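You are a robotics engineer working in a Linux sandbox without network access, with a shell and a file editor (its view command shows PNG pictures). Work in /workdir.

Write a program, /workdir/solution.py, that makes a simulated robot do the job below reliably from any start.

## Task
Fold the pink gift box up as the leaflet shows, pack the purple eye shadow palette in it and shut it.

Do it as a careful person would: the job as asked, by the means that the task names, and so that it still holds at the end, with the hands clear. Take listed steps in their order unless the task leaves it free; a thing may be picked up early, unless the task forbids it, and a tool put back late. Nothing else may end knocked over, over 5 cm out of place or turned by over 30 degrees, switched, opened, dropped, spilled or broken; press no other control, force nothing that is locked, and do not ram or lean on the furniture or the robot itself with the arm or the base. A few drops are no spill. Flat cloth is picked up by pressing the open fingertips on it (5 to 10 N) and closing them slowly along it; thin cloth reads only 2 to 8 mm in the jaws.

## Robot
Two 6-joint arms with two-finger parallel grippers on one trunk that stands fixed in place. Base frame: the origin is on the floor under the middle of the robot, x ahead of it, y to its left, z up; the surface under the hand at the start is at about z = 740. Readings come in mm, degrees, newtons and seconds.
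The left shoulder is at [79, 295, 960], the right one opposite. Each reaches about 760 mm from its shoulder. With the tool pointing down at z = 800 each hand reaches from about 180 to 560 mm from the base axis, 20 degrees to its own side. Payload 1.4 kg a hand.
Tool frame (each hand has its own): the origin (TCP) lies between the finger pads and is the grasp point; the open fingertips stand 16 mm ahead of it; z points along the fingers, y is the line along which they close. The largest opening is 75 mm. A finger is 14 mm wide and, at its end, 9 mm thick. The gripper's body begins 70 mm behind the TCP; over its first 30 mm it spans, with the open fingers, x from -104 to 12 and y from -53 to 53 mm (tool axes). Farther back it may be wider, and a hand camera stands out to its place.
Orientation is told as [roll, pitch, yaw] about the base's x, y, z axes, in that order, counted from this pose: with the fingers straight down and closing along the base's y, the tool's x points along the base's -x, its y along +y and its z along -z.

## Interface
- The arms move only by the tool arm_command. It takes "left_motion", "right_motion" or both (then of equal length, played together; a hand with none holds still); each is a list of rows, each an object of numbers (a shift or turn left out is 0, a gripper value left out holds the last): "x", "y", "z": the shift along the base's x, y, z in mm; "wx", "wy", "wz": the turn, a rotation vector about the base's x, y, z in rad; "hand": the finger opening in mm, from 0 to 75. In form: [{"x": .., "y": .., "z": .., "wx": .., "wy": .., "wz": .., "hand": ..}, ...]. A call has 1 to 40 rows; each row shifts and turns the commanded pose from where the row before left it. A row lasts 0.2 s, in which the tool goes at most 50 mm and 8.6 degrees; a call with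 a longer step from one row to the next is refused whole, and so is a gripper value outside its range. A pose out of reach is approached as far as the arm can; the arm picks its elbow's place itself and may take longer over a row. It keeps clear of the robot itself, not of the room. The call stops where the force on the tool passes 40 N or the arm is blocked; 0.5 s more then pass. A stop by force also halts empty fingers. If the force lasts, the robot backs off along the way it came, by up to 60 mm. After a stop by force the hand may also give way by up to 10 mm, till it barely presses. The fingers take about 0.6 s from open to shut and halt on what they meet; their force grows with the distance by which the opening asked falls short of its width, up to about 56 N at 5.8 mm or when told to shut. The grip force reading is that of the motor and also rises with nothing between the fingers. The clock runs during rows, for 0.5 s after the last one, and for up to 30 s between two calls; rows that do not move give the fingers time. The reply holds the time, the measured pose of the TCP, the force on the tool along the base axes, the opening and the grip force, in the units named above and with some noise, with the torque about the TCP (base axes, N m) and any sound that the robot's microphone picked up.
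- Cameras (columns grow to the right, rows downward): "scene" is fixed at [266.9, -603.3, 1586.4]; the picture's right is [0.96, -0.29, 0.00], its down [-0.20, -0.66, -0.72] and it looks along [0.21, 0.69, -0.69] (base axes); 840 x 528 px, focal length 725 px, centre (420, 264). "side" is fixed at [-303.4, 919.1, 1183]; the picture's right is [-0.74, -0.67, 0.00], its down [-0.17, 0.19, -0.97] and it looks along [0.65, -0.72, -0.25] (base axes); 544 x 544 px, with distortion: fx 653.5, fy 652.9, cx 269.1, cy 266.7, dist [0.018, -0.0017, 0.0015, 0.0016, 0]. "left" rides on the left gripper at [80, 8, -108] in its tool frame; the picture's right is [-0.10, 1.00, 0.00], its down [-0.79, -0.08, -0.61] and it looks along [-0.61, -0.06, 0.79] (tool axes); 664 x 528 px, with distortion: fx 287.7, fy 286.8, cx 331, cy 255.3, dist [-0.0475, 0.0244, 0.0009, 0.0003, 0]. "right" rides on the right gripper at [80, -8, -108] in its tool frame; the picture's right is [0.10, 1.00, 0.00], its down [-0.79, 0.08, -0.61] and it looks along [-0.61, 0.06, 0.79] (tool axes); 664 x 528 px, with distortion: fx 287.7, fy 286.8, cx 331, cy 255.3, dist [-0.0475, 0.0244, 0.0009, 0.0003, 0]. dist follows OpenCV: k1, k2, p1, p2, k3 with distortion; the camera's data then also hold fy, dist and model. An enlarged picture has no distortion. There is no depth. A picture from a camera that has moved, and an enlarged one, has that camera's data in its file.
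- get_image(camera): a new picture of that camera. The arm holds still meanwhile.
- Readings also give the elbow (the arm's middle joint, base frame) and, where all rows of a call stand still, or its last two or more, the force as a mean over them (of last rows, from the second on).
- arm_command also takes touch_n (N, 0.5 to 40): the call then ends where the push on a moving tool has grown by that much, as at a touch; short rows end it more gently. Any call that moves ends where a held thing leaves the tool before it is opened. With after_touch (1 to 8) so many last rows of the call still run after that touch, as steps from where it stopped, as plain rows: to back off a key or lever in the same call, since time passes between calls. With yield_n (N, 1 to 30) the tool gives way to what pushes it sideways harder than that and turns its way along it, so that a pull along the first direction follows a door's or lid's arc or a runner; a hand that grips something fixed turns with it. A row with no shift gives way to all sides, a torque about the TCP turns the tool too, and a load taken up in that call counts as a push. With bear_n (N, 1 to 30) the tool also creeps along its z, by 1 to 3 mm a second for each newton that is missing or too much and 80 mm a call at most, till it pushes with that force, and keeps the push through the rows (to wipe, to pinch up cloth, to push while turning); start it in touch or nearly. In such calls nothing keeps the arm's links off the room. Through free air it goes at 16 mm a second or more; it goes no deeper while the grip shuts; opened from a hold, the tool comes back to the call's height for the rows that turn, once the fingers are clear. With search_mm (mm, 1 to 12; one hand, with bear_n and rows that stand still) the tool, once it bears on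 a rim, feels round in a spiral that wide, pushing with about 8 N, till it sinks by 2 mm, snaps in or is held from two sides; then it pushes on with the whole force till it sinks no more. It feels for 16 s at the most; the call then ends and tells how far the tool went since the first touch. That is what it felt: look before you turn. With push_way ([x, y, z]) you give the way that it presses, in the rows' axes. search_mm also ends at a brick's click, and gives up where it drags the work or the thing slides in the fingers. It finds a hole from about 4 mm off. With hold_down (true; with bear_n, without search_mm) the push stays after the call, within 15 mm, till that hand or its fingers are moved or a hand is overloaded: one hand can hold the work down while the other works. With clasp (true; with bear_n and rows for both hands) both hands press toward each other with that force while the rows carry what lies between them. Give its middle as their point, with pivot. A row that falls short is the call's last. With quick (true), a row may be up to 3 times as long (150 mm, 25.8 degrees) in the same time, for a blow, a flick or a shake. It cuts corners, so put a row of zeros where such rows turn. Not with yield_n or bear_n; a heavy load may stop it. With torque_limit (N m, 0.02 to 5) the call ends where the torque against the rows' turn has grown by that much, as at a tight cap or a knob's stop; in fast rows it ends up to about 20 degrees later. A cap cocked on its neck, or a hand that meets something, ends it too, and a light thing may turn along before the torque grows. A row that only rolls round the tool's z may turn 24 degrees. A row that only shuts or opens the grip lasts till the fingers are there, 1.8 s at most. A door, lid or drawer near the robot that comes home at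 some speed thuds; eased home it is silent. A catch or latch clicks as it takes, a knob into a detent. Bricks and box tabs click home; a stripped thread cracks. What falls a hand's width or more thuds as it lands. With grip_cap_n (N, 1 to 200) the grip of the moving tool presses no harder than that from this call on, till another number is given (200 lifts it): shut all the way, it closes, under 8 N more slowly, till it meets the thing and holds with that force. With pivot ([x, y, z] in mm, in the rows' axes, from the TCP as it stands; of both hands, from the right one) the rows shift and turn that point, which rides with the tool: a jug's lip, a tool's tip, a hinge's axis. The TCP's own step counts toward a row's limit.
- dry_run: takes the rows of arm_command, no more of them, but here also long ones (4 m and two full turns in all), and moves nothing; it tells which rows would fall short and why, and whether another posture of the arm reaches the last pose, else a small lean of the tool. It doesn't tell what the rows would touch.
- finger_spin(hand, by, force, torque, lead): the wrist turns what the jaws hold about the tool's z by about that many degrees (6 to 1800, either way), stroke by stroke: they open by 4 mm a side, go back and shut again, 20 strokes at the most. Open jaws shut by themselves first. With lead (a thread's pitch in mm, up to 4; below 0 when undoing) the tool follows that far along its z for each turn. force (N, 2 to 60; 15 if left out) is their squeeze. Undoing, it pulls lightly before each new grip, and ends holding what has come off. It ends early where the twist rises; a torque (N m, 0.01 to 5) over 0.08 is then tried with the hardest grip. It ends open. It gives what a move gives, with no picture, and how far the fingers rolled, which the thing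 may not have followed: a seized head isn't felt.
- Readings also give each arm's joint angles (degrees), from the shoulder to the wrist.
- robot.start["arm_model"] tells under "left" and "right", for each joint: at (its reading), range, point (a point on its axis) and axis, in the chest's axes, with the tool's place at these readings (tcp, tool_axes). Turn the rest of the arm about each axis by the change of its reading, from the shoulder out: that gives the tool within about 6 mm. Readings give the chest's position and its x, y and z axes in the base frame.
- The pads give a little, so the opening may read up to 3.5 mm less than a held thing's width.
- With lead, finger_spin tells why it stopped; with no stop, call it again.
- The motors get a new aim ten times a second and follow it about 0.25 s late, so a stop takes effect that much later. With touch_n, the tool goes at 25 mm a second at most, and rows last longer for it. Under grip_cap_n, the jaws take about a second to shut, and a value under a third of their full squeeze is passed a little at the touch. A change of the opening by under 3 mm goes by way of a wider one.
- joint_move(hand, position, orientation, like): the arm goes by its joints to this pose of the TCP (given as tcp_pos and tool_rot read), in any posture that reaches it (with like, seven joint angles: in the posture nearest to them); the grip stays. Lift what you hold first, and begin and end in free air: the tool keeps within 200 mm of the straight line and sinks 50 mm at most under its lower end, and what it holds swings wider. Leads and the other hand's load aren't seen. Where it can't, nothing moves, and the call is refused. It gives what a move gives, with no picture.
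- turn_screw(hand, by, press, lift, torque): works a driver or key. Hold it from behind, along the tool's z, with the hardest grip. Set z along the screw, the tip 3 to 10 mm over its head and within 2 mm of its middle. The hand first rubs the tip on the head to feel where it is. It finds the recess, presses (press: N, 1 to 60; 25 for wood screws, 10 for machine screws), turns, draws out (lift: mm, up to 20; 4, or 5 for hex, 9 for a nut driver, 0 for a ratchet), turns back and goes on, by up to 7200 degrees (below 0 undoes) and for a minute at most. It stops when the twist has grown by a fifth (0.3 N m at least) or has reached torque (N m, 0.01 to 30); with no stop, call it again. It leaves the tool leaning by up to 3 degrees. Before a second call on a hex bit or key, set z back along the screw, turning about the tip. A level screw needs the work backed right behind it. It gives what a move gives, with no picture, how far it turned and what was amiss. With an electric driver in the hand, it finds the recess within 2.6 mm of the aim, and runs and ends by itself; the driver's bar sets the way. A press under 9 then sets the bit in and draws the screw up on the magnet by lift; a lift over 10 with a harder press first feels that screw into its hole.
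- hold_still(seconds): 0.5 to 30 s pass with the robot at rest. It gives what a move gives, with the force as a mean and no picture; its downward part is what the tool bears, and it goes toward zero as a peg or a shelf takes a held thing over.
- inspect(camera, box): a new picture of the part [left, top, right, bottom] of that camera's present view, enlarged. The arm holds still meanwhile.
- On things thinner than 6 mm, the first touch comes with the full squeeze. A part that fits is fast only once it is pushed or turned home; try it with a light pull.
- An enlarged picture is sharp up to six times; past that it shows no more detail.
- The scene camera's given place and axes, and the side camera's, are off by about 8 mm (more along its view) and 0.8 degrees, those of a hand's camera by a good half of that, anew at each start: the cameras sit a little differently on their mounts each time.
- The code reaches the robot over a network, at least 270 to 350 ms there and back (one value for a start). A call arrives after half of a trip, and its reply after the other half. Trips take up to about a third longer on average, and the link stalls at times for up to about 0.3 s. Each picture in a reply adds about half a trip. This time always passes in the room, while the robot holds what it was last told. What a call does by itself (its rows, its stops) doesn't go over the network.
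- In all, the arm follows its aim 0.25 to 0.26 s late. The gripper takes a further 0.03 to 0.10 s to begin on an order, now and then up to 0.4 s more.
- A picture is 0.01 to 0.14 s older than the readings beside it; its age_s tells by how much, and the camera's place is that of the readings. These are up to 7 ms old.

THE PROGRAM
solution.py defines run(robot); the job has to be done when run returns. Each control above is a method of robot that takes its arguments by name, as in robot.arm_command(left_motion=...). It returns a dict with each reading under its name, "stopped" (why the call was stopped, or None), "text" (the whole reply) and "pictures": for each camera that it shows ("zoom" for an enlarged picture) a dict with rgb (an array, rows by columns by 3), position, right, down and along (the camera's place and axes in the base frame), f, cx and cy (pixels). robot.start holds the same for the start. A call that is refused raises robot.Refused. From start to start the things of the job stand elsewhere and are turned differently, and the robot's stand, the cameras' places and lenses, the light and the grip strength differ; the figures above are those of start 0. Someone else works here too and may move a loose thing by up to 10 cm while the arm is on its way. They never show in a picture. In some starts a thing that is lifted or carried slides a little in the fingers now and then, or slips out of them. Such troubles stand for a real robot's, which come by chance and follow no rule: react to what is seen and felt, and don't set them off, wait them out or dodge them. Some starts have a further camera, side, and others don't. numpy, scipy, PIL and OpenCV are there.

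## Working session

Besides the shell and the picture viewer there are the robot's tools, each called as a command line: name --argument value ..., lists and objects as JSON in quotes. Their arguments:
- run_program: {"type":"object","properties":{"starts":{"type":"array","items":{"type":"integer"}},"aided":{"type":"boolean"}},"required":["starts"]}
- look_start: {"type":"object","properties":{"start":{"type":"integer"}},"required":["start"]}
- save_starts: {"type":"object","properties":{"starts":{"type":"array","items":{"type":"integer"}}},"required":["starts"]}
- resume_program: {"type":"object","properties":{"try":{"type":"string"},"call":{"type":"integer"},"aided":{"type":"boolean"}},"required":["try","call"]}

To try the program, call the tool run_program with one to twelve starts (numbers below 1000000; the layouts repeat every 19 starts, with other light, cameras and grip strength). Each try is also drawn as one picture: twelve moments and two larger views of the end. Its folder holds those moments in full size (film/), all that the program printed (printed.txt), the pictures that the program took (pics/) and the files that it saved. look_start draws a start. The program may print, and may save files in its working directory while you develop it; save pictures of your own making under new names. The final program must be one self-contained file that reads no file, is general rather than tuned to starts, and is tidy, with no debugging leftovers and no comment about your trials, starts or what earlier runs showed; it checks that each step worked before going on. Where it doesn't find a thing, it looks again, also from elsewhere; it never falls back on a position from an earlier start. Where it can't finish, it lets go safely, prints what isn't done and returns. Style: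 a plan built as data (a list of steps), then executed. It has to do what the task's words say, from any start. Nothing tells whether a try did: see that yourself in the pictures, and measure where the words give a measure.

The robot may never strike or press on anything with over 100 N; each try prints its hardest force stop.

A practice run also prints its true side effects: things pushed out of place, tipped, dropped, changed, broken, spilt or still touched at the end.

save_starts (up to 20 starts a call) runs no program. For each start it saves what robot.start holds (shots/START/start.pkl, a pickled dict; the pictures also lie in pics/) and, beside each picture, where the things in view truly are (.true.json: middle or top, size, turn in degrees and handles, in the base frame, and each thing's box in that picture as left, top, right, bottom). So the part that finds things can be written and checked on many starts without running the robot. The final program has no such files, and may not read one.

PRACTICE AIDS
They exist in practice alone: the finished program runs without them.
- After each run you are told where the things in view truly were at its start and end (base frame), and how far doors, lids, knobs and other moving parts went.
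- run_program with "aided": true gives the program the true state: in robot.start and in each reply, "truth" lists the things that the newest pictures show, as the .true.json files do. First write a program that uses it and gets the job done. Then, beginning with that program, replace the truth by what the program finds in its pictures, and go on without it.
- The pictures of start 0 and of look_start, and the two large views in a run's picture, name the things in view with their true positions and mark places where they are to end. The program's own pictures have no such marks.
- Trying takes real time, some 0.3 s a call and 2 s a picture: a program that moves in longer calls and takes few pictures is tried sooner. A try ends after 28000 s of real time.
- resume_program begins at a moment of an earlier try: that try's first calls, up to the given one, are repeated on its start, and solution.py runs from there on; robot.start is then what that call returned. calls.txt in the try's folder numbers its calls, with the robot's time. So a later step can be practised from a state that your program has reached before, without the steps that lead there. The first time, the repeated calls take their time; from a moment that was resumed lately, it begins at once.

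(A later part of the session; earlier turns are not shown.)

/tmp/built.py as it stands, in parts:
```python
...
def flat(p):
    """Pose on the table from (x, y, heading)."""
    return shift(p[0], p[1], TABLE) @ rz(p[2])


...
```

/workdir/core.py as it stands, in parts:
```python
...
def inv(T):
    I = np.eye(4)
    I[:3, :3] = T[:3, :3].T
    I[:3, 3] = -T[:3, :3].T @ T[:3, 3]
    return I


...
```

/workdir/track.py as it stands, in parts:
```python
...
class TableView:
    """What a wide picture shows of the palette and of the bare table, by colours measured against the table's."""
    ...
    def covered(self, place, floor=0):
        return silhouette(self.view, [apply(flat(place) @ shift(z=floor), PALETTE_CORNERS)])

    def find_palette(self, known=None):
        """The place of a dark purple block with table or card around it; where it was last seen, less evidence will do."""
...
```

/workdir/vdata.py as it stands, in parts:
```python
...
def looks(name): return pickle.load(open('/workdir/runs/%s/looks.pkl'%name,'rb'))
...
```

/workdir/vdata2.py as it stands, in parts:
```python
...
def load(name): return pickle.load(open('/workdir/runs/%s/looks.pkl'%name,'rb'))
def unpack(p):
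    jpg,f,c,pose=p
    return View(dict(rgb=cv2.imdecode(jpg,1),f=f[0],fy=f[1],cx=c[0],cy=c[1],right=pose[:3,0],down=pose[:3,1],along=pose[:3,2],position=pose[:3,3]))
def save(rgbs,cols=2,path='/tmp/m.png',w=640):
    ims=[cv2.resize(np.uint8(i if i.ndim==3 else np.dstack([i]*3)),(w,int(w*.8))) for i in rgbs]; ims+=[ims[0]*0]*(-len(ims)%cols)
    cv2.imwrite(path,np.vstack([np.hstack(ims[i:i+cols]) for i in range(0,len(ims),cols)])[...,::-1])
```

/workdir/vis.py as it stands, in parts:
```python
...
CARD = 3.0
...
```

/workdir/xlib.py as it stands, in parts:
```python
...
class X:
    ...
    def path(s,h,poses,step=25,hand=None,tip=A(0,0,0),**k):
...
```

```bash
cd /workdir; cat hands.py; cat dev.py; cat build.py
```

```text
from see import *

OTHER = {"left": "right", "right": "left"}
REST = {"left": shift(340, 330, 985) @ rz(-80) @ ry(-10) @ DOWN,
        "right": shift(330, -255, 1010) @ rz(78) @ ry(-22) @ DOWN}
LOOKOUTS = (shift(90, 0, 0), shift(-10, -50, 30), shift(40, 50, 30))


class Hands:
    """Moves of the arms that all of the work shares."""

    def __init__(self, body, eyes):
        self.body, self.eyes, self.arms = body, eyes, body.arms

    def go(self, hand, *ways, cap=None):
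        return self.body.move(cap, **{hand: ways})

    def fly(self, hand, *ways):
        return self.body.free(**{hand: ways})

    def must(self, cap=None, **ways):
        """A move of one hand or both that has to get through."""
        if not self.body.move(cap, **ways):
            raise Trouble("a move was stopped")

    def best_roll(self, hand, poses):
        """Of the two ways round to set the fingers across a crease, the one that suits the arm."""
        return max((rz(roll) @ DOWN for roll in (90, -90)), key=lambda G: min(self.arms[hand].margin(T @ G) for T in poses))

    def route(self, hand, T, opening=None, height=None):
        """Way points up, over (turning the wrist the way its range allows) and down to a pose."""
        arm, ways = self.arms[hand], []
        height = height or (815 if self.eyes.angles["back"] < 10 else 900)

        def above(P):
            for pull in np.arange(0, 0.3, 0.02):
                U = shift(*(arm.root[:2, 3] - P[:2, 3]) * pull, max(0, height - P[2, 3])) @ P
                for out in (0, 20, 40, 60):
                    if arm.margin(shift(out) @ U) > 1:
                        return shift(out) @ U
            raise Trouble("there is no way for the %s arm" % hand)

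        step = gap(arm.goal, T)
        if np.linalg.norm(step[:2]) >= 25 or np.linalg.norm(step[3:]) >= 40:
            ways.append(Way(above(arm.goal), speed=150))
            start, end = (arm.plan(above(P), np.zeros(6))[0] for P in (arm.goal, T))
            for q in np.linspace(start, end, int(np.abs(end - start).max() // 15) + 2)[1:]:
                ways.append(Way(above(arm.true_pose(q, arm.levers(q)[1])), opening=opening, speed=200))
        return ways + [Way(T, opening=opening, speed=120)]

    def travel(self, hand, T, opening=None, height=None):
        if not self.fly(hand, *self.route(hand, T, opening, height)):
            raise Trouble("the %s arm was stopped on its way" % hand)

    def can_pass(self, hand, start, *poses):
        try:
            return self.body.allows(hand, self.route(hand, start) + [Way(T) for T in poses])
        except Trouble:
            return False

    def hover(self, hand, spot, lean):
        """Closed fingertips come to stand just over a spot of the blank; returns their pose on it."""
        place = self.eyes.base() @ twist((*spot, CARD + 1, -lean, 0, 0))
        T = max((place @ rz(turn) @ DOWN for turn in (0, 180)), key=self.arms[hand].margin)
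        self.travel(hand, shift(z=10) @ T, 0)
        return T

    def pinch(self, hand, T, opening):
        """Closes the fingers gently on a standing piece of card."""
        self.go(hand, Way(T, opening=opening), Way(T, opening=9, time=0.8), Way(T, opening=0, time=0.4), cap=200)
        for _ in range(3):
            if self.arms[hand].width > CARD:
                self.go(hand, Way(T, opening=0, time=0.8))
        if self.arms[hand].width < 0.7:
            raise Trouble("the fingers missed the card")

    def let_go(self):
        """Opens the fingers, eases off and draws both hands back."""
        for hand, arm in self.arms.items():
            T = arm.pose()
            if T[2, 3] > 900:
                continue
            back = max((T @ shift(z=-40), shift(z=40) @ T, T @ shift(z=-20)), key=lambda U: min(2, arm.margin(U)))
            with suppress(Trouble, self.body.robot.Refused):
                self.go(hand, Way(arm.goal, arm.push, opening=min(75, arm.width + 22), time=0.6), Way(T, speed=100), cap=200)
                self.fly(hand, Way(back))

    def park(self, hand, offset):
        if np.abs(gap(self.arms[hand].goal, offset @ REST[hand])).max() > 0.5 or self.arms[hand].opening != 75:
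            self.travel(hand, offset @ REST[hand], 75)

    def give_way(self, hand):
        """An idle arm swings out to its own side, so that the other can reach across."""
        arm = self.arms[hand]
        self.park(hand, arm.root @ rz(-20 * arm.sign) @ inv(arm.root))

    def rest(self, offset=np.eye(4)):
        """Brings both hands to the places from which they watch the work, the working ones first."""
        for attempt in range(4):
            heights = {hand: arm.goal[2, 3] for hand, arm in self.arms.items()}
            try:
                for hand in sorted(HANDS, key=lambda h: (heights[h] < 950, heights[h]), reverse=attempt % 2 == 0):
                    self.park(hand, offset)
                return
            except (Trouble, self.body.robot.Refused):
                self.let_go()
        raise Trouble("the arms cannot get back")

    def search(self, find, what):
        """Looks for something from the resting places and, failing that, from elsewhere."""
        for offset in (np.eye(4), *LOOKOUTS):
            self.rest(offset)
            if find():
                return self.rest()
        raise Trouble("%s is nowhere to be seen" % what)

    def reach_blank(self):
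        """A hand comes to stand over the flat blank; returns the hand, its pose on the card and the way to slide it."""
        B, options = self.eyes.base(), []
        path = np.r_[CENTRE - self.eyes.middle(), 0]
        for (hand, arm), y, lean in product(self.arms.items(), (0, 78, 150, -78), (0, 12, 24)):
            spot = apply(B, (0, y, CARD))
            T = shift(*spot) @ rz(heading(spot - arm.root[:3, 3])) @ ry(-lean) @ DOWN
            margin = min(arm.margin(shift(*part * path + (0, 0, z)) @ T) for part in (0, 1) for z in (-15, 60))
            options.append((min(20, margin) - lean / 4 - abs(y - 40) / 20, hand, T))
        for _, hand, T in sorted(options, key=first, reverse=True):
            if self.can_pass(hand, shift(z=45) @ T, T, shift(*path) @ T):
                self.travel(hand, shift(z=45) @ T, 0)
                return hand, T, path
        raise Trouble("no hand reaches the blank")

    def drag(self):
        """Presses the flat blank with closed fingertips and slides it to the middle of the workplace."""
        before = self.eyes.middle()
        hand, T, path = self.reach_blank()
        if self.eyes.find_blank(("scene",)) and np.linalg.norm(self.eyes.middle() - before) > 30:
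            self.rest()
            hand, T, path = self.reach_blank()
        arm, press = self.arms[hand], vec(0, 0, -8)
        for _ in range(2):
            self.must(**{hand: [Way(T), Way(T, press)]})
            T[2, 3] = arm.pose()[2, 3]
        self.show("press", hand, self.eyes.base())
        pull = press + 3.6 * path / np.linalg.norm(path)
        self.go(hand, Way(T, pull), Way(shift(*path) @ T, pull))
        T = arm.pose()
        self.go(hand, Way(T, speed=100))
        self.fly(hand, Way(shift(z=40) @ T, speed=100))

    def survey_poses(self, hand, dice):
        """Varied postures from which a hand's camera has the blank in view."""
        arm, poses = self.arms[hand], []
        while len(poses) < 8:
            T = shift(*vec(365, 130 if hand == "left" else 50) + dice.uniform(-70, 70, 2), dice.uniform(790, 850))
            T = T @ rx(dice.uniform(-30, 30)) @ ry(dice.uniform(-25, 10)) @ rz(dice.uniform(-130, 130)) @ DOWN
            eye, along = (T @ arm.mount)[:3, 3], (T @ arm.mount)[:3, 2]
            seen = eye[:2] - 0.6 * along[:2] * (eye[2] - TABLE) / along[2]
            if arm.margin(T) > 10 and eye[2] > 850 and eye[0] > 230 and np.linalg.norm(seen - CENTRE) < 130:
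                poses.append(T)
        return sorted(poses, key=lambda T: arm.solve(T)[5])

    def touch(self, hand):
        """Feels the height of the flat blank, lightly and then hard."""
        arm, spot = self.arms[hand], apply(self.eyes.base(), MIDDLE) + (10, -55, CARD)
        T = shift(*spot) @ rz(heading(spot - arm.root[:3, 3])) @ ry(-12) @ DOWN
        self.travel(hand, shift(z=15) @ T, 0)
        self.must(**{hand: [Way(T, speed=40)]})
        for force in (6, 12, 22):
            self.must(**{hand: [Way(T, (0, 0, -force))]})
            self.eyes.touches.append((hand, arm.q.copy(), arm.strain()))
        self.go(hand, Way(T, speed=100))
        self.fly(hand, Way(shift(z=20) @ T, speed=100))

    def measure_arms(self):
        """Looks at the flat blank from many postures and touches it, to learn where the hands truly are."""
        eyes, dice = self.eyes, np.random.RandomState(1)
        eyes.shots, eyes.touches = [], []
        for hand in HANDS:
            self.arms[hand].recalibrate(CAL_MEAN)
            for T in self.survey_poses(hand, dice):
                self.travel(hand, T, 75)
                eyes.survey(hand, eyes.view(hand))
            self.rest()
        if min(sum(shot[0] == hand for shot in eyes.shots) for hand in HANDS) < 5 or eyes.calibrate().max() > 8:
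            raise Trouble("the pictures of the blank do not agree")
        self.rest()
        for hand in HANDS:
            eyes.survey(hand, eyes.close_view(hand))
        for hand in HANDS:
            self.touch(hand)
            self.rest()
        misses = eyes.calibrate()
        self.show("cal", len(misses), misses.max().round(1), eyes.box, misses[-6:], *[self.arms[h].cal[[8, 24]] for h in HANDS])
        if misses.max() > 8:
            raise Trouble("the touches and the pictures do not agree")
        self.rest()
        eyes.fix_cameras()

    def show(self, *a): pass
from job import *
import pickle,time
np.set_printoptions(suppress=True,precision=1,linewidth=170)
SHORT={'pink gift box':'box','purple eye shadow palette':'pal','left side':'sideL','right side':'sideR','left front ear':'fearL','right front ear':'fearR','left back ear':'bearL','right back ear':'bearR','front wall':'front','wall top':'top','inner wall':'inner','back wall':'back','lid':'lid','lid flap':'flap','left lid wing':'wingL','right lid wing':'wingR','folded lilac t-shirt':'shirt'}
class Spy:
    """wraps the robot and keeps the newest truth"""
    def __init__(s,robot): s._r=robot; s.start=robot.start; s.Refused=robot.Refused; s.T={}; s.clock=0; s.calls=0; s.states={}; s.log={}; s.job=None; s.looks=[]; s.pics=[]; s.note(robot.start)
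    def note(s,r):
        s.clock=r.get('clock',s.clock)
        for t in r.get('truth',[])[::-1]:
            n=SHORT.get(t['name']) or SHORT.get(t['name'].replace('pink gift box ',''))
            if n: s.T[n]=dict(t,at=s.clock)
    def __getattr__(s,n):
        def f(**k):
            r=getattr(s._r,n)(**k); s.note(r); s.calls+=1; s.log[s.calls]=(n,{a:b for a,b in r.items() if a not in('pictures','truth')},{m:t['now'] for m,t in s.T.items() if 'now' in t and t['at']==s.clock})
            extra=[l[:130] for l in r['text'].split('\n') if l and not l.startswith(('left_','right_','chest','clock')) and 'joints allow' not in l and 'stops so far' not in l and 'held thing' not in l] if n=='arm_command' else 0
            if extra: say('   NOTE',s.calls,extra)
            return r
        return f
    def snap(s):
        j=s.job; s.states[s.calls]=pickle.dumps(({h:j.arms[h].__dict__ for h in HANDS},{k:v for k,v in j.eyes.__dict__.items() if k not in('body','robot','arms','views')},s.T,{k:v for k,v in j.__dict__.items() if k not in('body','eyes','arms')},j.body.clicks))
    def box(s,n='box'): b=s.T[n]; return vec(*b['centre'][:2],b['yaw'])
    def ang(s,*ns): return ' '.join('%s=%s%s'%(n,s.T[n]['now'] if n in s.T else None,'' if n in s.T and s.T[n]['at']==s.clock else '?') for n in ns)
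LINES=[]
def say(*a): LINES.append(' '.join(map(str,a))); (ECHO and print(*a))
ECHO=False
def unflat(T): return vec(T[0,3],T[1,3],heading(T[:2,0]))
def pack(v): return (cv2.imencode('.jpg',v.rgb,[1,94,cv2.IMWRITE_JPEG_SAMPLING_FACTOR,cv2.IMWRITE_JPEG_SAMPLING_FACTOR_444])[1],v.f,v.c,v.pose)
class Watch(Eyes):
    """the real eyes, with a record of what they saw"""
    W=np.eye(4)
    def calibrate(s):
        r=super().calibrate()
        if 'box' in s.robot.T: s.W=flat(s.box)@inv(flat(s.robot.box()))
        return r
    def true(s,n='box'): return unflat(s.W@flat(s.robot.box(n))) if n in s.robot.T else np.full(3,np.nan)
    def record(s,kind,views,**k):
        r=s.robot; r.looks.append(dict(kind=kind,call=r.calls,views=[pack(v) for v in views],box=s.true(),palette=s.true('pal'),angles={n:r.T[n]['now'] for n in HINGES if n in r.T},before=(s.box,dict(s.angles)),moved=set(s.moved),**k))
    def view(s,camera):
        v=super().view(camera)
        if not s.__dict__.get('surveying'): s.record(camera,[v])
        return v
    def show(s,tag,views,fit):
        s.record('fit',views,fit=fit); r=s.robot; q,place,angles=fit; t={n:r.T[n]['now'] for n in HINGES if n in r.T}
        d=place-s.true(); d[2]=wrap(d[2])
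        bad=['%s %.0f/%.0f'%(n,angles[n],t.get(n,np.nan)) for n in HINGES if n in s.moved or abs(angles[n]-t.get(n,angles[n]))>6]
        say('   FIT',r.calls,'t=%d'%r.clock,'q %.2f'%q,place.round(),'err',d.round(1),', '.join(bad))
class Dev(Job):
    aborts=(); offset=0; drops=()
    def travel(s,hand,T,opening=None,height=None):
        if height and s.drops and s.eyes.angles['back']>10:
            d,s.drops=s.drops[0],s.drops[1:]; B=s.eyes.base()
            super().travel(hand,B@shift(d[0],d[1])@rz(d[2])@inv(B)@T,opening,height)
            s.go(hand,Way(s.arms[hand].goal,opening=66,time=.6),cap=200); s.go(hand,Way(shift(z=30)@s.arms[hand].goal)); s.go(hand,Way(s.arms[hand].goal,opening=0,time=.8))
            r=s.body.robot; say('DROP',d,'->',unflat(inv(flat(r.box()))@flat(r.box('pal'))).round(),r.T['pal']['centre'][2]); raise Trouble('drop')
        super().travel(hand,T,opening,height)
    def lid_pusher(s,hand,opening):
        push=super().lid_pusher(hand,opening); d=shift(*s.hinge('back')[:3,0]*s.offset*(opening>0))
        def f(*a,**k): w=push(*a,**k); w.T=d@w.T; return w
        return f
    def measure_arms(s):
        s.eyes.surveying=True
        try: super().measure_arms()
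        finally: s.eyes.surveying=False
    def look(s,palette=False):
        super().look(palette); e=s.eyes
        if not s.measured: say('   BLANK',e.box.round(),'err',(e.box-e.true()).round())
        if palette: say('   PAL',e.palette.round(),'true',e.true('pal').round(),s.body.robot.T.get('pal',{}).get('centre',[0]*3)[2])
    def show(s,tag,hand=None,H=None,*names):
        r=s.body.robot
        if tag=='LOOK': return r.snap()
        if tag=='left':
            seen=TableView(s.eyes.view('right')).find_palette(s.eyes.box); return say('   LEFT',r.calls,None if seen is None else seen.round(),'true',s.eyes.true('pal').round(),r.T['pal']['centre'][2])
        if isinstance(hand,str) and hand=='lid':
            B=s.eyes.W@flat(r.box()); H1=B@shift(0,56.6,FACE)@rz(90); tilt=lambda h:heading(-(H1[:3,:3].T@s.arms[h].pose()[:3,2])[::-2])
            say('  ',r.calls,tag,*['%s %s t%.0f F%s'%(h[0],(inv(H1)@s.arms[h].pose())[:3,3].round(),tilt(h),(H[:3,:3].T@s.arms[h].force()).round()) for h in HANDS],r.ang('back','lid','flap'),'slid',unflat(inv(H)@H1)[[0,2]].round(),'z',r.T['box']['centre'][2],'pal',unflat(inv(flat(r.box()))@flat(r.box('pal')))[:2].round())
            if s.aborts and s.aborts[0]==tag: s.aborts=s.aborts[1:]; s.offset=0; raise Trouble('practice abort')
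            return
        if not(isinstance(hand,str) and hand in HANDS): return say(r.calls,tag,hand,*([H,*names] if H is not None else []))
        a=s.arms[hand]; T=inv(H)@a.pose()
        say('  ',r.calls,tag,T[:3,3].round(),'tilt %.0f'%np.degrees(np.arcsin(T[0,2])),'F',(H[:3,:3].T@a.force()).round(),'w %.1f g %.0f'%(a.width,s.body.reply[hand+'_grasp_force']),r.ang(*names+(('top','front') if 'inner' in names else ())).replace('fear','f').replace('side','s'))
def session(f,eyes_class=None):
    def run(robot):
        robot=Spy(robot); body=Body(robot); eyes=(eyes_class or Watch)(body); robot.job=job=Dev(body,eyes)
        if robot.start['clock']>0:
            name,call=open('/workdir/resume.txt').read().split(); robot.calls=int(call)
            robot.states={k:v for k,v in pickle.load(open('/workdir/runs/%s/states.pkl'%name,'rb')).items() if k<=robot.calls}
            a,e,T,j,body.clicks=pickle.loads(robot.states[robot.calls]); eyes.__dict__.update(e); job.__dict__.update(j); robot.T={**T,**robot.T}
            robot.start=dict(robot.start,pictures=pickle.load(open('/workdir/runs/%s/lens.pkl'%name,'rb')))
            for h in HANDS:
                arm=body.arms[h]; q=arm.q.copy(); arm.__dict__.update(a[h])
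                if np.abs(q-arm.q).max()>.5: say('replay differs',h,q-arm.q); arm.read(robot.start); arm.resync()
        pickle.dump({h:{k:v for k,v in p.items() if k!='rgb'} for h,p in robot.start['pictures'].items()},open('lens.pkl','wb'))
        try: f(job)
        except Trouble as e: print('TROUBLE',e)
        except Exception:
            import traceback; print(traceback.format_exc()[-900:])
        finally:
            for n,x in(('states',robot.states),('log',robot.log),('looks',robot.looks)): pickle.dump(x,open(n+'.pkl','wb'))
            open('say.txt','w').write('\n'.join(LINES)+'\n')
    return run
"""Joins the modules into one file: python build.py [target]"""
import re,sys,ast
HEAD='''"""Folds the pink gift box, packs the purple eye shadow palette in it and shuts it.

The work is the list of steps in PLAN, at the end of this file. Each step is tried till the
hands' cameras show that it is done. Lengths are in mm, angles in degrees, forces in newtons;
a pose is a 4 x 4 matrix, a place is (x, y, heading) on the table.
"""
'''
TITLES={'core':None,'vis':'The box and how it looks in a picture','track':'Finding the box and the palette in pictures','see':'Looking','hands':'Moving the hands','skills':'Folding and packing','job':'The plan'}
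out=HEAD
for name,title in TITLES.items():
    lines=[l for l in open('/workdir/%s.py'%name).read().split('\n') if not re.match(r'from \w+ import \*|\s*(self|job)\.show\(|\s*def show\(',l)]
    text='\n'.join(lines).strip('\n')
    out+=(text if title is None else '\n\n\n# ---- %s ----\n\n'%title+text)
out=re.sub(r'\n{4,}','\n\n\n',out)+'\n'
ast.parse(out); assert '.show(' not in out
open(sys.argv[1] if len(sys.argv)>1 else '/workdir/solution.py','w').write(out)
print(len(out.split('\n')),'lines')
```

```bash
cd /workdir; sed -n 330,486p skills.py
```

```text
        self.must(**{holder: [Way(K, speed=40), Way(K, 14 * PRESS)], hand: [Way(behind)]})
        up = [push(a, lid, spot(a), min(220, 6 * (a - start)) / (43 + spot(a)), 0.3, time=0.6) for a in np.linspace(start, 90, 7)]
        self.must(**{hand: up + [push(90, lid + 8, spot(90), 2.5, 0.3, time=0.6)]})
        self.show("upright", hand, self.hinge("back"), "back", "lid", "flap")
        self.body.wait(8)
        away = push(50, lid, spot(50), clear=15)
        self.must(**{hand: [push(a, lid, spot(a), (a - 50) / 25, time=0.6) for a in (80, 65, 50)] + [away]})
        self.body.free(**{hand: [Way(away.T @ shift(z=-25), speed=100)],
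                          holder: [Way(K, speed=100), Way(K @ shift(z=-50), speed=100)]})

    def shut_lid(self, hand="left"):
        """Lays open fingertips flat on the lid and presses it level, once its flap is inside the box."""
        self.eyes.moved |= {"back", "lid"}
        push, back, lid = self.lid_pusher(hand, SPREAD), self.eyes.angles["back"], self.eyes.angles["lid"]

        def iron(slope, force, moment, forward, time=0.8):
            return push(90, 90 - slope, 67, force, (sind(slope) - forward / force) / cosd(slope), at=moment / force, time=time)

        if back + lid < 155:
            self.tuck(hand, push, iron)
        else:
            self.travel(hand, push(90, min(90, back + lid - 90), 67, clear=15).T, SPREAD)
        self.go(hand, iron(3, 12, 550, 1), iron(0, 15, 760, 0))
        self.body.wait(2)
        self.show("held", "lid", self.hinge("back"))
        self.go(hand, push(90, 90, 67, speed=100))
        self.fly(hand, push(90, 90, 67, clear=45))

    def tuck(self, hand, push, iron, up=27, bent=110):
        """One hand lowers the lid; the other first keeps the box from sliding and then tucks the flap in."""
        H, other, (back, lid, flap) = self.hinge("back"), OTHER[hand], map(self.eyes.angles.get, ("back", "lid", "flap"))
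        R, G = H[:3, :3], self.best_roll(other, [H @ shift(-121, 0, 5) @ ry(-45), H @ shift(-110, 0, 70) @ ry(-24)])
        stop, behind = H @ shift(-121, 0, 4.2) @ ry(-45) @ G, push(back, lid, 67, clear=15).T

        def on_flap(slope, flap, force, clear=0, spot=26, **options):
            way = 180 - slope + flap
            point = BACK * ray(90) + LID * ray(180 - slope) + spot * ray(way) - (FACE + clear) * ray(way + 90)
            return Way(H @ shift(*point) @ ry(-24) @ shift(-FINGER) @ G, R @ ray(-12) * force, **options)

        self.travel(other, shift(*R @ vec(-6, 0, 10)) @ stop, 0)
        self.body.settle(other)
        self.travel(hand, behind @ shift(z=-35), SPREAD)
        self.must(**{other: [Way(stop, speed=40), Way(stop, 14 * PRESS)], hand: [Way(behind)]})
        self.show("stop", "lid", H)
        ways = [push(a, lid, 67, min(200, 4.5 * (a - back)) / 110, 0.45, time=0.7) for a in np.linspace(back, 90, 4)[1:]]
        for slope, *load in ((76, 3.8, 255, 3.3), (60, 3.6, 240, 2.3), (45, 4, 225, 1.8), (35, 6, 220, 2)):
            ways += [iron(slope, *load, 0.9)] * int(slope < 85 - lid)
        self.must(200, **{hand: ways + [iron(up, 10, 220, 2.2, 0.9)]})
        self.show("lower", "lid", H)
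        if (inv(H) @ self.arms[hand].pose())[2, 3] < 51:
            raise Trouble("a fingertip slid off the lid")
        self.go(other, Way(stop, speed=100))
        ready = on_flap(up, flap, 0, 12)
        around = shift(*R @ vec(-35, 0, 25)) @ stop, shift(*R @ vec(-28, 0, 12)) @ ready.T
        self.fly(other, *[Way(T, speed=120) for T in around], ready)
        self.body.settle(other)
        self.show("ready", "lid", H)
        force = 4.2 * (bent - min(flap, 70)) / 26
        stroke = list(zip(np.linspace(flap, bent, 4), np.linspace(0, force, 4)))
        self.must(**{other: [on_flap(up, a, f, time=0.7) for a, f in stroke], hand: [iron(up, 10, 170, 2.2 + f / 2, 0.7) for _, f in stroke]})
        self.show("tuck", "lid", H)
        for _ in range(3):
            lag = R[:, 0] @ gap(self.arms[other].pose(), self.arms[other].goal)[:3]
            if lag < 1.5:
                break
            force += min(2.5, lag / 2)
            self.must(**{other: [on_flap(up, bent, force, time=0.6)], hand: [iron(up, 10, 170, 2.2 + force / 2, 0.6)]})
            self.show("more", "lid", H)
        for extra in (0.5, 2.5, 4.5):
            self.must(**{other: [on_flap(slope, bent, force + extra, spot=spot, time=0.8) for slope, spot in ((22, 26), (17, 21))],
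                         hand: [iron(slope, 10, 240, 2.2 + force / 2) for slope in (21, 14.5)]})
            self.show("sink", "lid", H)
            if heading(-(R.T @ self.arms[hand].pose()[:3, 2])[::-2]) < 17:
                break
        else:
            raise Trouble("the flap did not go in")
        out = [on_flap(17, bent, force, spot=9, time=0.8), on_flap(17, bent - 8, 0, spot=9, time=0.8), on_flap(17, bent - 8, 0, 15, 1, time=0.6)]
        self.must(**{other: out, hand: [iron(13, 10, 280, 2.2 + force / 2), iron(11, 10, 330, 2), iron(9, 10, 380, 1.5, 0.6)]})
        self.show("in", "lid", H)
        self.go(other, Way(shift(*R @ vec(-45, 0, 10)) @ self.arms[other].goal, speed=100))

    def repose(self, goal):
        """Pinches a standing side and slides the box toward a place, as far as one wrist can."""
        turn, (start, end) = wrap(goal[2] - self.eyes.box[2]), (apply(flat(p), MIDDLE) for p in (self.eyes.box, goal))
        moves, options = [shift(*start + u * (end - start)) @ rz(u * turn) @ shift(*-start) for u in np.linspace(0, 1, 21)], []
        for name, (hand, arm), roll in product(("sideL", "sideR"), self.arms.items(), (90, -90)):
            rest, path = self.eyes.angles[name], []
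            G = self.hinge(name) @ ry(90 - min(90, rest + 4)) @ shift(z=24) @ rz(roll) @ DOWN
            if rest < 50 or arm.margin(G @ shift(z=-40)) < 4:
                continue
            for T in (shift(z=3) @ move @ G for move in moves):
                if min(arm.margin(T), arm.margin(T @ shift(z=-40))) < 4 or path and abs(arm.solve(T)[5] - arm.solve(path[-1])[5]) > 60:
                    break
                path.append(T)
            options += [(n + min(map(arm.margin, path[:n])) / 100, hand, G, path[:n]) for n in range(len(path), 2, -5)]
        for _, hand, G, path in sorted(options, key=first, reverse=True):
            self.give_way(OTHER[hand])
            if self.can_pass(hand, G @ shift(z=-35), G, *path[::3], path[-1], path[-1] @ shift(z=-40)):
                break
        else:
            raise Trouble("no hand can move the box")
        self.travel(hand, G @ shift(z=-35), 40)
        self.pinch(hand, G, 40)
        B, T = moves[len(path) - 1] @ self.eyes.base(), shift(z=-3) @ path[-1]
        self.must(**{hand: [Way(P, speed=100) for P in path]})
        self.eyes.box = vec(*B[:2, 3], heading(B[:2, 0]))
        self.body.settle(hand, 2)
        self.go(hand, Way(T, time=0.4), Way(T, opening=40, time=0.6))
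        self.fly(hand, Way(T @ shift(z=-40), speed=100))

    def palette_grips(self, place, goal, most_lean=30, spare=3):
        """The right hand's poses for taking the palette at one place and leaving it at another, the most upright first."""
        arm = self.arms["right"]
        for lean, roll, turn in product((0, 10, -10, 20, -18, 30), (0, 180), (0, 180)):
            G = rz(roll) @ shift(z=4 + abs(lean) / 8) @ ry(-lean) @ DOWN
            ends = flat(place) @ G, flat(goal) @ rz(turn) @ G
            if abs(lean) <= most_lean and min(arm.margin(shift(z=z) @ T) for T in ends for z in (0, 60)) > spare:
                yield ends

    def reach_palette(self, goal, hand="right"):
        """The open hand comes to stand over the palette and looks at it; returns the poses for taking and leaving it."""
        for _ in range(3):
            place = self.eyes.palette
            for take, leave in self.palette_grips(place, goal):
                if all(self.can_pass(hand, shift(z=45) @ T, T) for T in (take, leave)):
                    break
            else:
                raise Trouble("the palette is out of reach")
            self.travel(hand, shift(z=50) @ take, 75)
            seen = TableView(self.eyes.view(hand)).find_palette(place)
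            self.show("palette", None if seen is None else (seen - place).round(1))
            if seen is None:
                break
            moved, self.eyes.palette = vec(*(seen - place)[:2], wrap(2 * (seen - place)[2]) / 2), seen
            if np.linalg.norm(moved[:2]) < 9 and abs(moved[2]) < 8:
                return flat(place + moved) @ inv(flat(place)) @ take, leave
        raise Trouble("the palette is not where it was")

    def carry(self, take, leave, opening=75, hand="right"):
        """Picks the palette up across its width and lays it down elsewhere, or back if the way is barred."""
        arm = self.arms[hand]
        self.go(hand, Way(shift(z=30) @ take, opening=opening))
        self.body.settle(hand)
        self.must(25, **{hand: [Way(take), Way(take, opening=0, time=1)]})
        self.show("grip", hand, flat(self.eyes.palette))
        for T in (leave, take):
            if not 48 < arm.width < 58:
                raise Trouble("the fingers do not hold the palette")
            with suppress(Trouble, self.body.robot.Refused):
                self.travel(hand, shift(z=55) @ T, height=TABLE + 62)
                break
        self.body.settle(hand)
        self.go(hand, Way(T, speed=40))
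        self.show("down", hand, T)
        self.go(hand, Way(T, opening=66, time=0.8), cap=200)
        self.fly(hand, Way(shift(z=60) @ T, speed=80))
        self.show("left")
```

```bash
cd /workdir; cat vdata2.py; sed -n 1,140p vis.py | sed -n 60,140p; cat > /tmp/hp.py <<'E'
import sys; sys.path.insert(0,'/workdir')
from job import *
import pickle,glob
from vdata2 import *
np.set_printoptions(suppress=True,precision=2,linewidth=170)
for d in sorted(glob.glob('/workdir/runs/055_start*')):
    L=pickle.load(open(d+'/looks.pkl','rb'))
    for i,l in enumerate(L):
        if l['kind']=='right' and l['angles'].get('back',0)>30:
            v=l['views'][0]; print(d[-3:],i,l['call'],'cam',v[3][:3,3].round(),'pal rel',(inv(flat(l['box']))@flat(l['palette']))[:2,3].round())
E
python /tmp/hp.py
```

```text
"""looks recorded by dev.Watch (run 047 on)"""
from dev import *
def load(name): return pickle.load(open('/workdir/runs/%s/looks.pkl'%name,'rb'))
def unpack(p):
    jpg,f,c,pose=p
    return View(dict(rgb=cv2.imdecode(jpg,1),f=f[0],fy=f[1],cx=c[0],cy=c[1],right=pose[:3,0],down=pose[:3,1],along=pose[:3,2],position=pose[:3,3]))
def save(rgbs,cols=2,path='/tmp/m.png',w=640):
    ims=[cv2.resize(np.uint8(i if i.ndim==3 else np.dstack([i]*3)),(w,int(w*.8))) for i in rgbs]; ims+=[ims[0]*0]*(-len(ims)%cols)
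    cv2.imwrite(path,np.vstack([np.hstack(ims[i:i+cols]) for i in range(0,len(ims),cols)])[...,::-1])
    along = np.roll(outline, -1, 0) - outline
    out = np.c_[along[:, 1], -along[:, 0]] / np.linalg.norm(along, axis=1)[:, None]
    return out, (out * outline).sum(1) + 0.01


def _rim(step=4):
    """Points along all edges of the panels: panel, place and direction."""
    rows = []
    for i, outline in list(enumerate(OUTLINES)) + [(0, slot) for slot in SLOTS]:
        for a, b in zip(outline, np.roll(outline, -1, 0)):
            length = np.linalg.norm(b - a)
            n = max(1, round(length / step))
            rows += [(i, *(a + u * (b - a)), 0, 1, *(b - a) / length, 0, 0) for u in (np.arange(n) + 0.5) / n]
    rows = np.array(rows)
    return rows[:, 0].astype(int), rows[:, 1:5], rows[:, 5:]


BOUNDS = list(map(_bounds, OUTLINES))
RIM_PANEL, RIM, RIM_WAY = _rim()


def cast(F, rays):
    """Depth and number of the first panel on each ray; F holds the panels' poses in the camera's frame."""
    depth, panel = np.full(len(rays), np.inf), np.full(len(rays), -1)
    for i, (normals, offsets) in enumerate(BOUNDS):
        eye, ways = inv(F[i])[:3, 3], rays @ F[i, :3, :3]
        t = -eye[2] / (ways[:, 2] + 1e-12)
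        P = eye[:2] + t[:, None] * ways[:, :2]
        hit = (P @ normals.T < offsets).all(1) & (t > 0) & (t < depth)
        if i == 0:
            hit &= (np.abs(np.abs(P[:, 0]) - 42.15) > 18.15) | (np.abs(P[:, 1] + 49.9) > 2.1)
        depth[hit], panel[hit] = t[hit], i
    return depth, panel


def sample(layer, uv):
    return cv2.remap(layer, *np.moveaxis(np.float32(uv), -1, 0), cv2.INTER_LINEAR)


class View:
    """A picture with its camera's pose and the layers that tell card, table and palette apart."""
    COARSE = 3

    def __init__(self, picture):
        self.f, self.c = vec(picture["f"], picture.get("fy", picture["f"])), vec(picture["cx"], picture["cy"])
        self.rgb = picture["rgb"]
        if "dist" in picture:
            K = np.array([(self.f[0], 0, self.c[0]), (0, self.f[1], self.c[1]), (0, 0, 1)])
            self.rgb = cv2.undistort(self.rgb, K, vec(*picture["dist"]))
        u, _, v = np.linalg.svd(np.array([picture["right"], picture["down"], picture["along"]], float).T)
        self.pose = shift(*picture["position"])
        self.pose[:3, :3] = u @ v
        smooth = cv2.GaussianBlur(np.float32(self.rgb), (0, 0), 0.7)
        red, green, blue = np.moveaxis(np.log(smooth + 6), -1, 0)
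        self.magenta, self.warmth, self.peak = red + blue - 2 * green, red - blue, smooth.max(2)
        self.light = (red + green + blue) / 3
        pink = np.clip((self.magenta - 0.14) / 0.2, -1, 1)
        sure = np.maximum(ramp(self.peak, 45, 70), ramp(self.magenta, 0.25, 0.35)) * ramp(self.warmth, 0.02, 0.1)
        self.pink = pink * np.where(pink > 0, sure, ramp(self.peak, 60, 85))
        table = (self.pink <= np.percentile(self.pink, 20) + 0.1)
        self.table_magenta, self.table_light = np.median(self.magenta[table]), np.percentile(self.light[table], 70)
        over = self.magenta - self.table_magenta
        card = ramp(over, 0.28, 0.4) * sure - ramp(over, 0.2, 0.08) * ramp(self.peak, 40, 65)
        h, w = np.array(pink.shape) // self.COARSE
        self.card, small = (cv2.resize(np.float32(layer[:h * self.COARSE, :w * self.COARSE]), (w, h), interpolation=cv2.INTER_AREA)
                            for layer in (card, self.light))
        self.shade = small - self.table_light + 2.7
        self.steps = [np.clip(step / 0.25, -1, 1) for step in (small[2:] - small[:-2], small[:, 2:] - small[:, :-2])]

    def project(self, P):
        return self.c + self.f * P[..., :2] / np.maximum(P[..., 2:3], 1)

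    def rays(self, uv):
        return np.c_[(uv - self.c) / self.f, np.ones(len(uv))]

    def shades(self, F):
        """How light each panel's visible face should be; F holds their poses in the camera's frame."""
        normals = F[:, :3, 2] * -np.sign((F[:, :3, 2] * F[:, :3, 3]).sum(1))[:, None]
        return normals @ self.pose[:3, :3].T @ LIGHT

    def likeness(self, panels):
121 44 479 cam [ 313. -368. 1094.] pal rel [186. -86.]
121 45 483 cam [ 484. -116.  886.] pal rel [186. -86.]
121 47 498 cam [ 313. -368. 1095.] pal rel [ 5. -7.]
121 48 502 cam [306.  59. 916.] pal rel [ 5. -7.]
121 50 508 cam [ 314. -368. 1095.] pal rel [ 5. -7.]
121 51 512 cam [306.  58. 915.] pal rel [ 5. -7.]
121 53 518 cam [ 313. -366. 1096.] pal rel [ 5. -7.]
121 54 522 cam [306.  59. 916.] pal rel [ 5. -7.]
121 56 528 cam [ 313. -368. 1095.] pal rel [ 5. -7.]
121 57 532 cam [305.  57. 914.] pal rel [ 5. -7.]
121 59 538 cam [ 313. -368. 1096.] pal rel [ 5. -7.]
121 60 542 cam [304.  59. 915.] pal rel [ 5. -7.]
121 62 548 cam [ 313. -368. 1096.] pal rel [ 5. -7.]
123 53 505 cam [ 312. -381. 1102.] pal rel [ 166. -137.]
123 54 509 cam [ 486. -173.  913.] pal rel [ 166. -137.]
123 56 524 cam [ 311. -381. 1103.] pal rel [ -6. -18.]
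123 59 530 cam [276.  36. 928.] pal rel [ -6. -18.]
123 61 536 cam [ 313. -380. 1103.] pal rel [ -6. -18.]
123 64 542 cam [276.  35. 928.] pal rel [ -6. -18.]
123 66 548 cam [ 312. -381. 1103.] pal rel [ -6. -18.]
123 69 554 cam [275.  41. 928.] pal rel [ -6. -18.]
123 71 560 cam [ 313. -380. 1103.] pal rel [ -6. -18.]
123 74 566 cam [275.  36. 927.] pal rel [ -6. -18.]
123 76 572 cam [ 311. -381. 1103.] pal rel [ -6. -18.]
123 79 578 cam [275.  35. 927.] pal rel [ -6. -18.]
123 81 584 cam [ 311. -380. 1103.] pal rel [ -6. -18.]
124 44 477 cam [ 321. -373. 1094.] pal rel [ 206. -198.]
124 45 481 cam [ 622. -218.  913.] pal rel [ 206. -198.]
124 47 496 cam [ 321. -373. 1093.] pal rel [ 6. 14.]
124 48 500 cam [294.  44. 913.] pal rel [ 6. 14.]
124 50 506 cam [ 320. -374. 1093.] pal rel [ 6. 14.]
124 51 510 cam [296.  44. 912.] pal rel [ 6. 14.]
124 53 516 cam [ 320. -374. 1093.] pal rel [ 6. 14.]
124 54 520 cam [292.  43. 914.] pal rel [ 6. 14.]
124 56 526 cam [ 320. -374. 1092.] pal rel [ 6. 14.]
124 57 530 cam [293.  45. 914.] pal rel [ 6. 14.]
124 59 536 cam [ 319. -373. 1092.] pal rel [ 6. 14.]
124 60 540 cam [294.  46. 915.] pal rel [ 6. 14.]
124 62 546 cam [ 319. -373. 1093.] pal rel [ 6. 14.]
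125 46 465 cam [ 314. -367. 1095.] pal rel [ 146. -168.]
125 47 469 cam [ 424. -128.  902.] pal rel [ 146. -168.]
125 49 483 cam [ 314. -369. 1096.] pal rel [ 24. -11.]
125 52 489 cam [326.  13. 914.] pal rel [ 24. -11.]
125 53 493 cam [326.  32. 915.] pal rel [ 24. -11.]
125 55 499 cam [ 313. -367. 1093.] pal rel [ 24. -11.]
125 58 505 cam [326.  13. 915.] pal rel [ 24. -11.]
125 59 509 cam [327.  35. 917.] pal rel [ 24. -11.]
125 61 515 cam [ 315. -367. 1096.] pal rel [ 24. -11.]
125 64 521 cam [328.   7. 915.] pal rel [ 24. -11.]
125 65 525 cam [324.  35. 914.] pal rel [ 24. -11.]
125 67 531 cam [ 318. -368. 1096.] pal rel [ 24. -11.]
125 70 537 cam [334.   2. 914.] pal rel [ 24. -11.]
125 71 541 cam [324.  33. 913.] pal rel [ 24. -11.]
125 73 547 cam [ 316. -368. 1096.] pal rel [ 24. -11.]
125 76 553 cam [331.  -0. 914.] pal rel [ 24. -11.]
125 77 557 cam [327.  33. 914.] pal rel [ 24. -11.]
125 79 563 cam [ 317. -369. 1097.] pal rel [ 24. -11.]
126 44 468 cam [ 313. -371. 1090.] pal rel [ 168. -109.]
126 45 472 cam [432. -36. 881.] pal rel [ 168. -109.]
126 47 487 cam [ 313. -372. 1090.] pal rel [ 38. -98.]
126 48 491 cam [333. -49. 911.] pal rel [ 38. -98.]
126 51 503 cam [ 315. -371. 1091.] pal rel [  37. -145.]
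126 52 506 cam [ 315. -371. 1091.] pal rel [  37. -145.]
126 54 509 cam [ 315. -371. 1091.] pal rel [  37. -145.]
126 56 512 cam [ 315. -371. 1091.] pal rel [  37. -145.]
126 58 515 cam [ 315. -371. 1091.] pal rel [  37. -145.]
126 60 518 cam [ 315. -371. 1091.] pal rel [  37. -145.]
128 50 500 cam [ 309. -378. 1093.] pal rel [ 131. -169.]
128 51 504 cam [ 462. -213.  899.] pal rel [ 131. -169.]
128 53 519 cam [ 311. -375. 1092.] pal rel [  6. -13.]
128 56 525 cam [305.  18. 917.] pal rel [  6. -13.]
128 58 531 cam [ 311. -376. 1093.] pal rel [  6. -13.]
128 61 537 cam [308.  13. 915.] pal rel [  6. -13.]
128 63 543 cam [ 310. -376. 1093.] pal rel [  6. -13.]
128 66 549 cam [304.  18. 916.] pal rel [  6. -13.]
128 68 555 cam [ 312. -376. 1092.] pal rel [  6. -13.]
128 71 561 cam [301.  20. 917.] pal rel [  6. -13.]
128 73 567 cam [ 310. -377. 1091.] pal rel [  6. -13.]
128 76 573 cam [303.  25. 918.] pal rel [  6. -13.]
128 78 579 cam [ 311. -375. 1093.] pal rel [  6. -13.]
129 44 473 cam [ 316. -375. 1094.] pal rel [ 169. -120.]
129 45 477 cam [514.   5. 916.] pal rel [ 230. -188.]
129 47 483 cam [ 318. -376. 1094.] pal rel [ 230. -188.]
129 49 486 cam [ 318. -376. 1094.] pal rel [ 230. -188.]
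129 51 489 cam [ 318. -376. 1094.] pal rel [ 230. -188.]
129 53 492 cam [ 318. -376. 1094.] pal rel [ 230. -188.]
129 55 495 cam [ 318. -376. 1094.] pal rel [ 230. -188.]
129 57 498 cam [ 318. -376. 1094.] pal rel [ 230. -188.]
131 48 461 cam [ 314. -379. 1104.] pal rel [  67. -218.]
131 49 465 cam [ 363. -179.  926.] pal rel [  67. -218.]
131 50 478 cam [295.  43. 940.] pal rel [-2.  1.]
131 52 482 cam [ 316. -380. 1104.] pal rel [-2.  1.]
```

```bash
cd /workdir; cat > /tmp/hp.py <<'E'
import sys; sys.path.insert(0,'/workdir')
from vdata2 import *
ims=[]
for r,i in ((121,48),(123,59),(124,48),(125,53),(128,56),(131,50)):
    l=load('055_start%d'%r)[i]; v=unpack(l['views'][0]); t=TableView(v)
    ins=t.covered(l['palette'],CARD)
    around=cv2.dilate(ins,np.ones((int(np.sqrt(ins.sum())/2)+3,)*2))>ins
    print(r,t.sees_table,'purple',t.purple[ins>0].mean().round(2),'ring',(t.ground|t.shadow)[around].mean().round(2),'pink',(v.pink>0)[around].mean().round(2),t.find_palette(l['palette']),l['palette'].round())
    m=np.dstack([t.purple*255,t.ground*200,t.shadow*200]); 
    ims+=[v.rgb,m]
save(ims,4,w=480)
E
python /tmp/hp.py
```

```text
121 True purple 0.73 ring 0.37 pink 0.95 None [380.  49. 180.]
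123 True purple 0.78 ring 0.47 pink 0.93 None [361.  46.  -3.]
124 True purple 0.96 ring 0.28 pink 0.95 None [383.  66. 178.]
125 True purple 0.76 ring 0.4 pink 0.93 None [399.  38. 177.]
128 True purple 0.78 ring 0.49 pink 0.93 None [384.  37. 177.]
131 True purple 0.82 ring 0.29 pink 0.99 None [374.  48. 179.]
```

View /tmp/m.png

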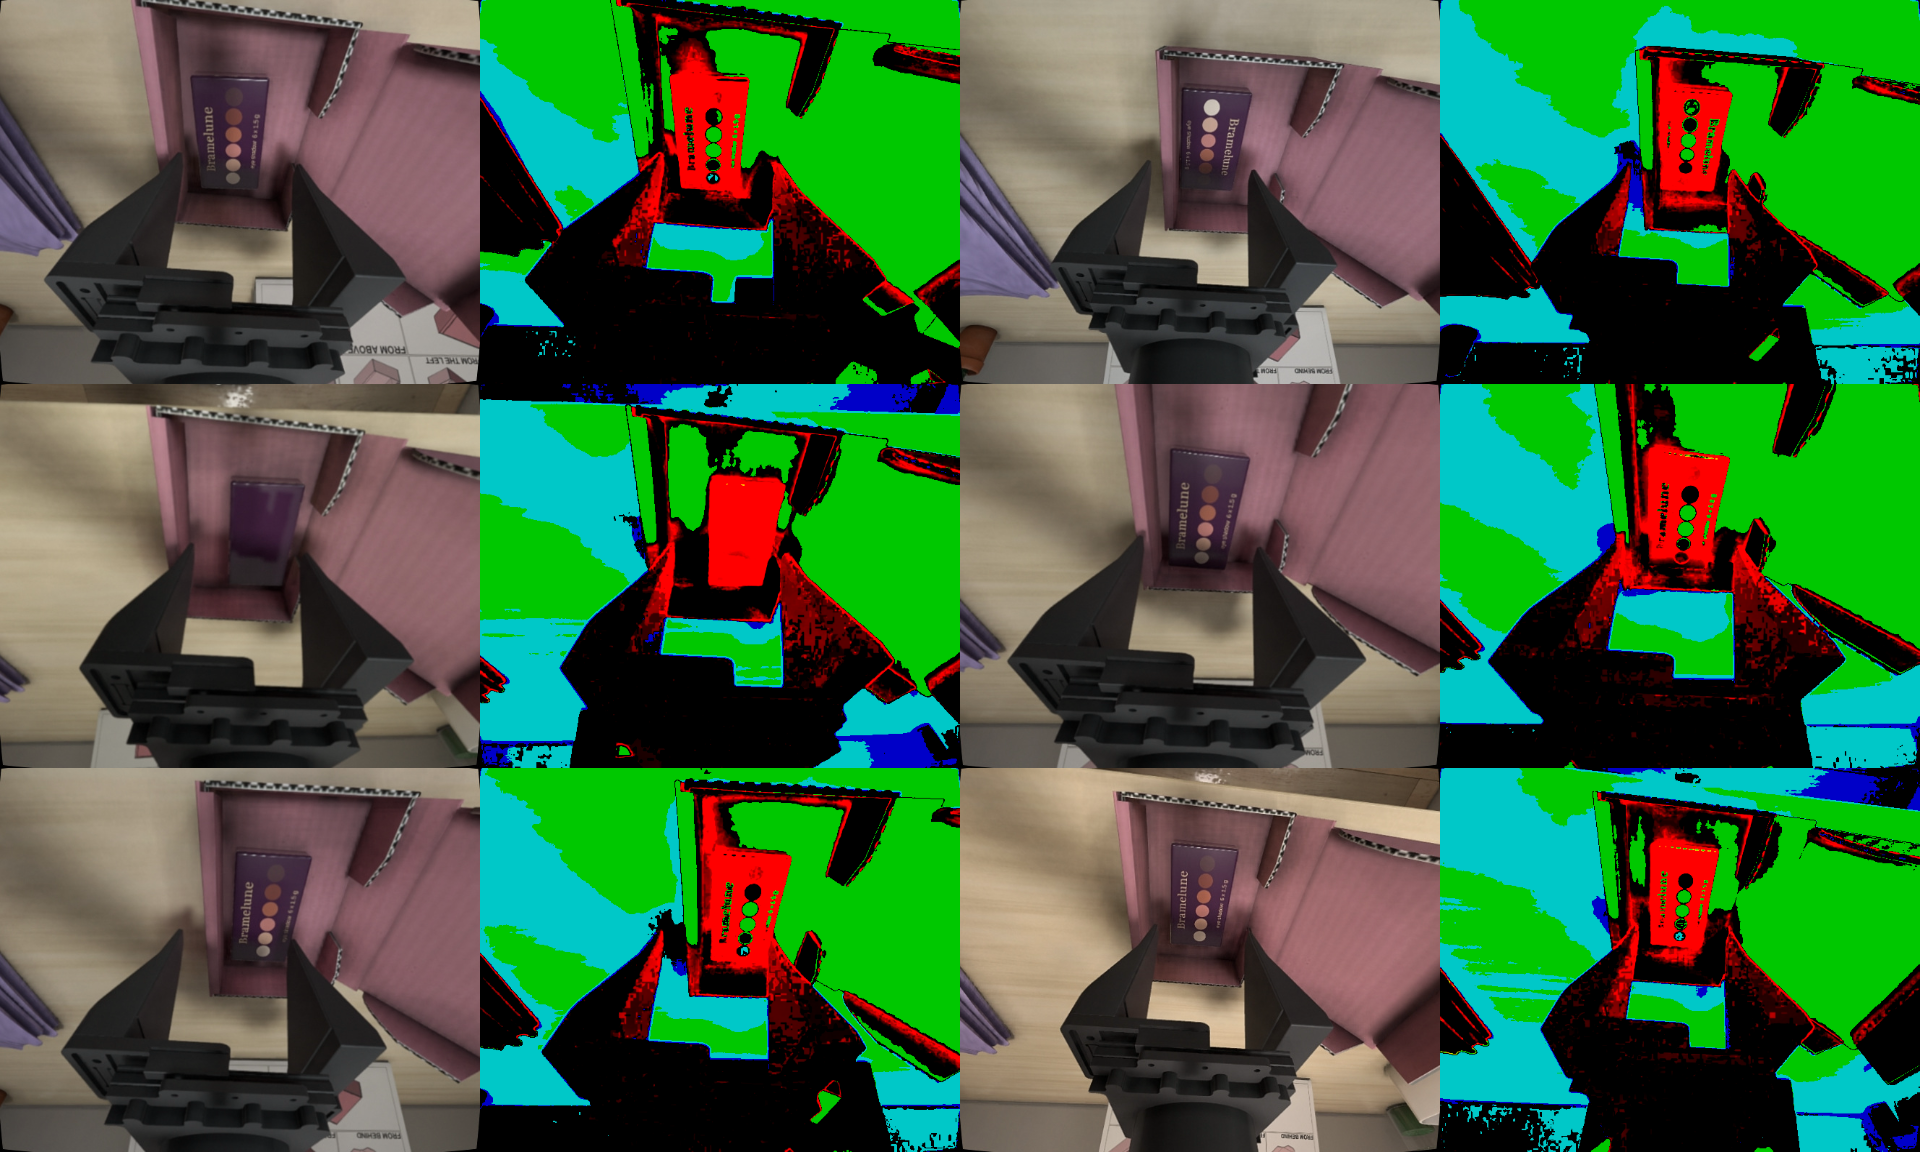

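```bash
cd /workdir; grep -n "def ramp" -A4 vis.py core.py; cat > /tmp/hp.py <<'E'
import sys; sys.path.insert(0,'/workdir')
from vdata2 import *
for r,i in ((121,48),(123,59),(124,48),(125,53),(128,56),(131,50)):
    l=load('055_start%d'%r)[i]; v=unpack(l['views'][0]); t=TableView(v)
    ins=t.covered(l['palette'],CARD); core=cv2.erode(ins,np.ones((7,7)))>0
    around=cv2.dilate(ins,np.ones((int(np.sqrt(ins.sum())/2)+3,)*2))>cv2.dilate(ins,np.ones((7,7)))
    wood=t.ground&(v.pink<0)
    print(r,'table',[np.median(x[wood]).round(2) for x in (v.magenta,v.warmth,v.light)])
    for n,m in (('pal',core),('ring',around),('ringpurple',around&(t.purple>.5))):
        print('  ',n,*[np.percentile(x[m],(10,50,90)).round(2).tolist() for x in (v.magenta,v.warmth,v.light)] if m.sum() else [])
E
python /tmp/hp.py
```

```text
core.py:35:def ramp(value, low, high):
core.py-36-    return np.clip((value - low) / (high - low), 0, 1)
core.py-37-
core.py-38-
core.py-39-def shift(x=0.0, y=0.0, z=0.0):
121 table [np.float32(-0.08), np.float32(0.23), np.float32(4.95)]
   pal [0.22, 0.58, 0.98] [0.0, 0.06, 0.32] [3.82, 4.04, 4.55]
   ring [0.35, 0.4, 0.47] [0.22, 0.27, 0.37] [3.57, 4.28, 4.82]
   ringpurple [0.15, 0.37, 0.43] [0.1, 0.25, 0.29] [3.61, 3.89, 4.14]
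123 table [np.float32(-0.08), np.float32(0.2), np.float32(5.01)]
   pal [0.19, 0.57, 0.93] [-0.03, 0.02, 0.24] [3.75, 4.09, 4.82]
   ring [0.31, 0.4, 0.47] [0.19, 0.22, 0.28] [3.9, 4.48, 4.89]
   ringpurple [0.21, 0.39, 0.45] [0.14, 0.23, 0.26] [3.39, 3.95, 4.2]
124 table [np.float32(-0.11), np.float32(0.27), np.float32(4.98)]
   pal [0.22, 0.9, 1.13] [0.04, 0.06, 0.11] [3.58, 3.86, 4.18]
   ring [0.31, 0.37, 0.64] [0.23, 0.31, 0.48] [3.5, 4.28, 4.72]
   ringpurple [0.14, 0.28, 0.37] [0.14, 0.23, 0.31] [3.27, 3.71, 4.34]
125 table [np.float32(-0.09), np.float32(0.26), np.float32(4.89)]
   pal [0.26, 0.59, 0.97] [0.02, 0.07, 0.36] [3.55, 4.07, 4.48]
   ring [0.33, 0.41, 0.54] [0.24, 0.27, 0.36] [3.82, 4.37, 4.87]
   ringpurple [0.31, 0.42, 0.49] [0.23, 0.28, 0.31] [3.77, 4.08, 4.26]
128 table [np.float32(-0.07), np.float32(0.24), np.float32(4.88)]
   pal [0.23, 0.61, 0.98] [0.01, 0.06, 0.33] [3.71, 4.06, 4.58]
   ring [0.35, 0.42, 0.55] [0.22, 0.25, 0.34] [3.67, 4.43, 4.8]
   ringpurple [0.19, 0.4, 0.5] [0.13, 0.25, 0.3] [3.35, 3.92, 4.18]
131 table [np.float32(-0.07), np.float32(0.33), np.float32(5.03)]
   pal [0.3, 0.57, 0.92] [0.11, 0.16, 0.4] [3.84, 4.22, 4.67]
   ring [0.34, 0.38, 0.53] [0.32, 0.35, 0.49] [3.71, 4.42, 4.7]
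   ringpurple [0.19, 0.38, 0.44] [0.21, 0.35, 0.38] [3.79, 3.99, 4.31]
```

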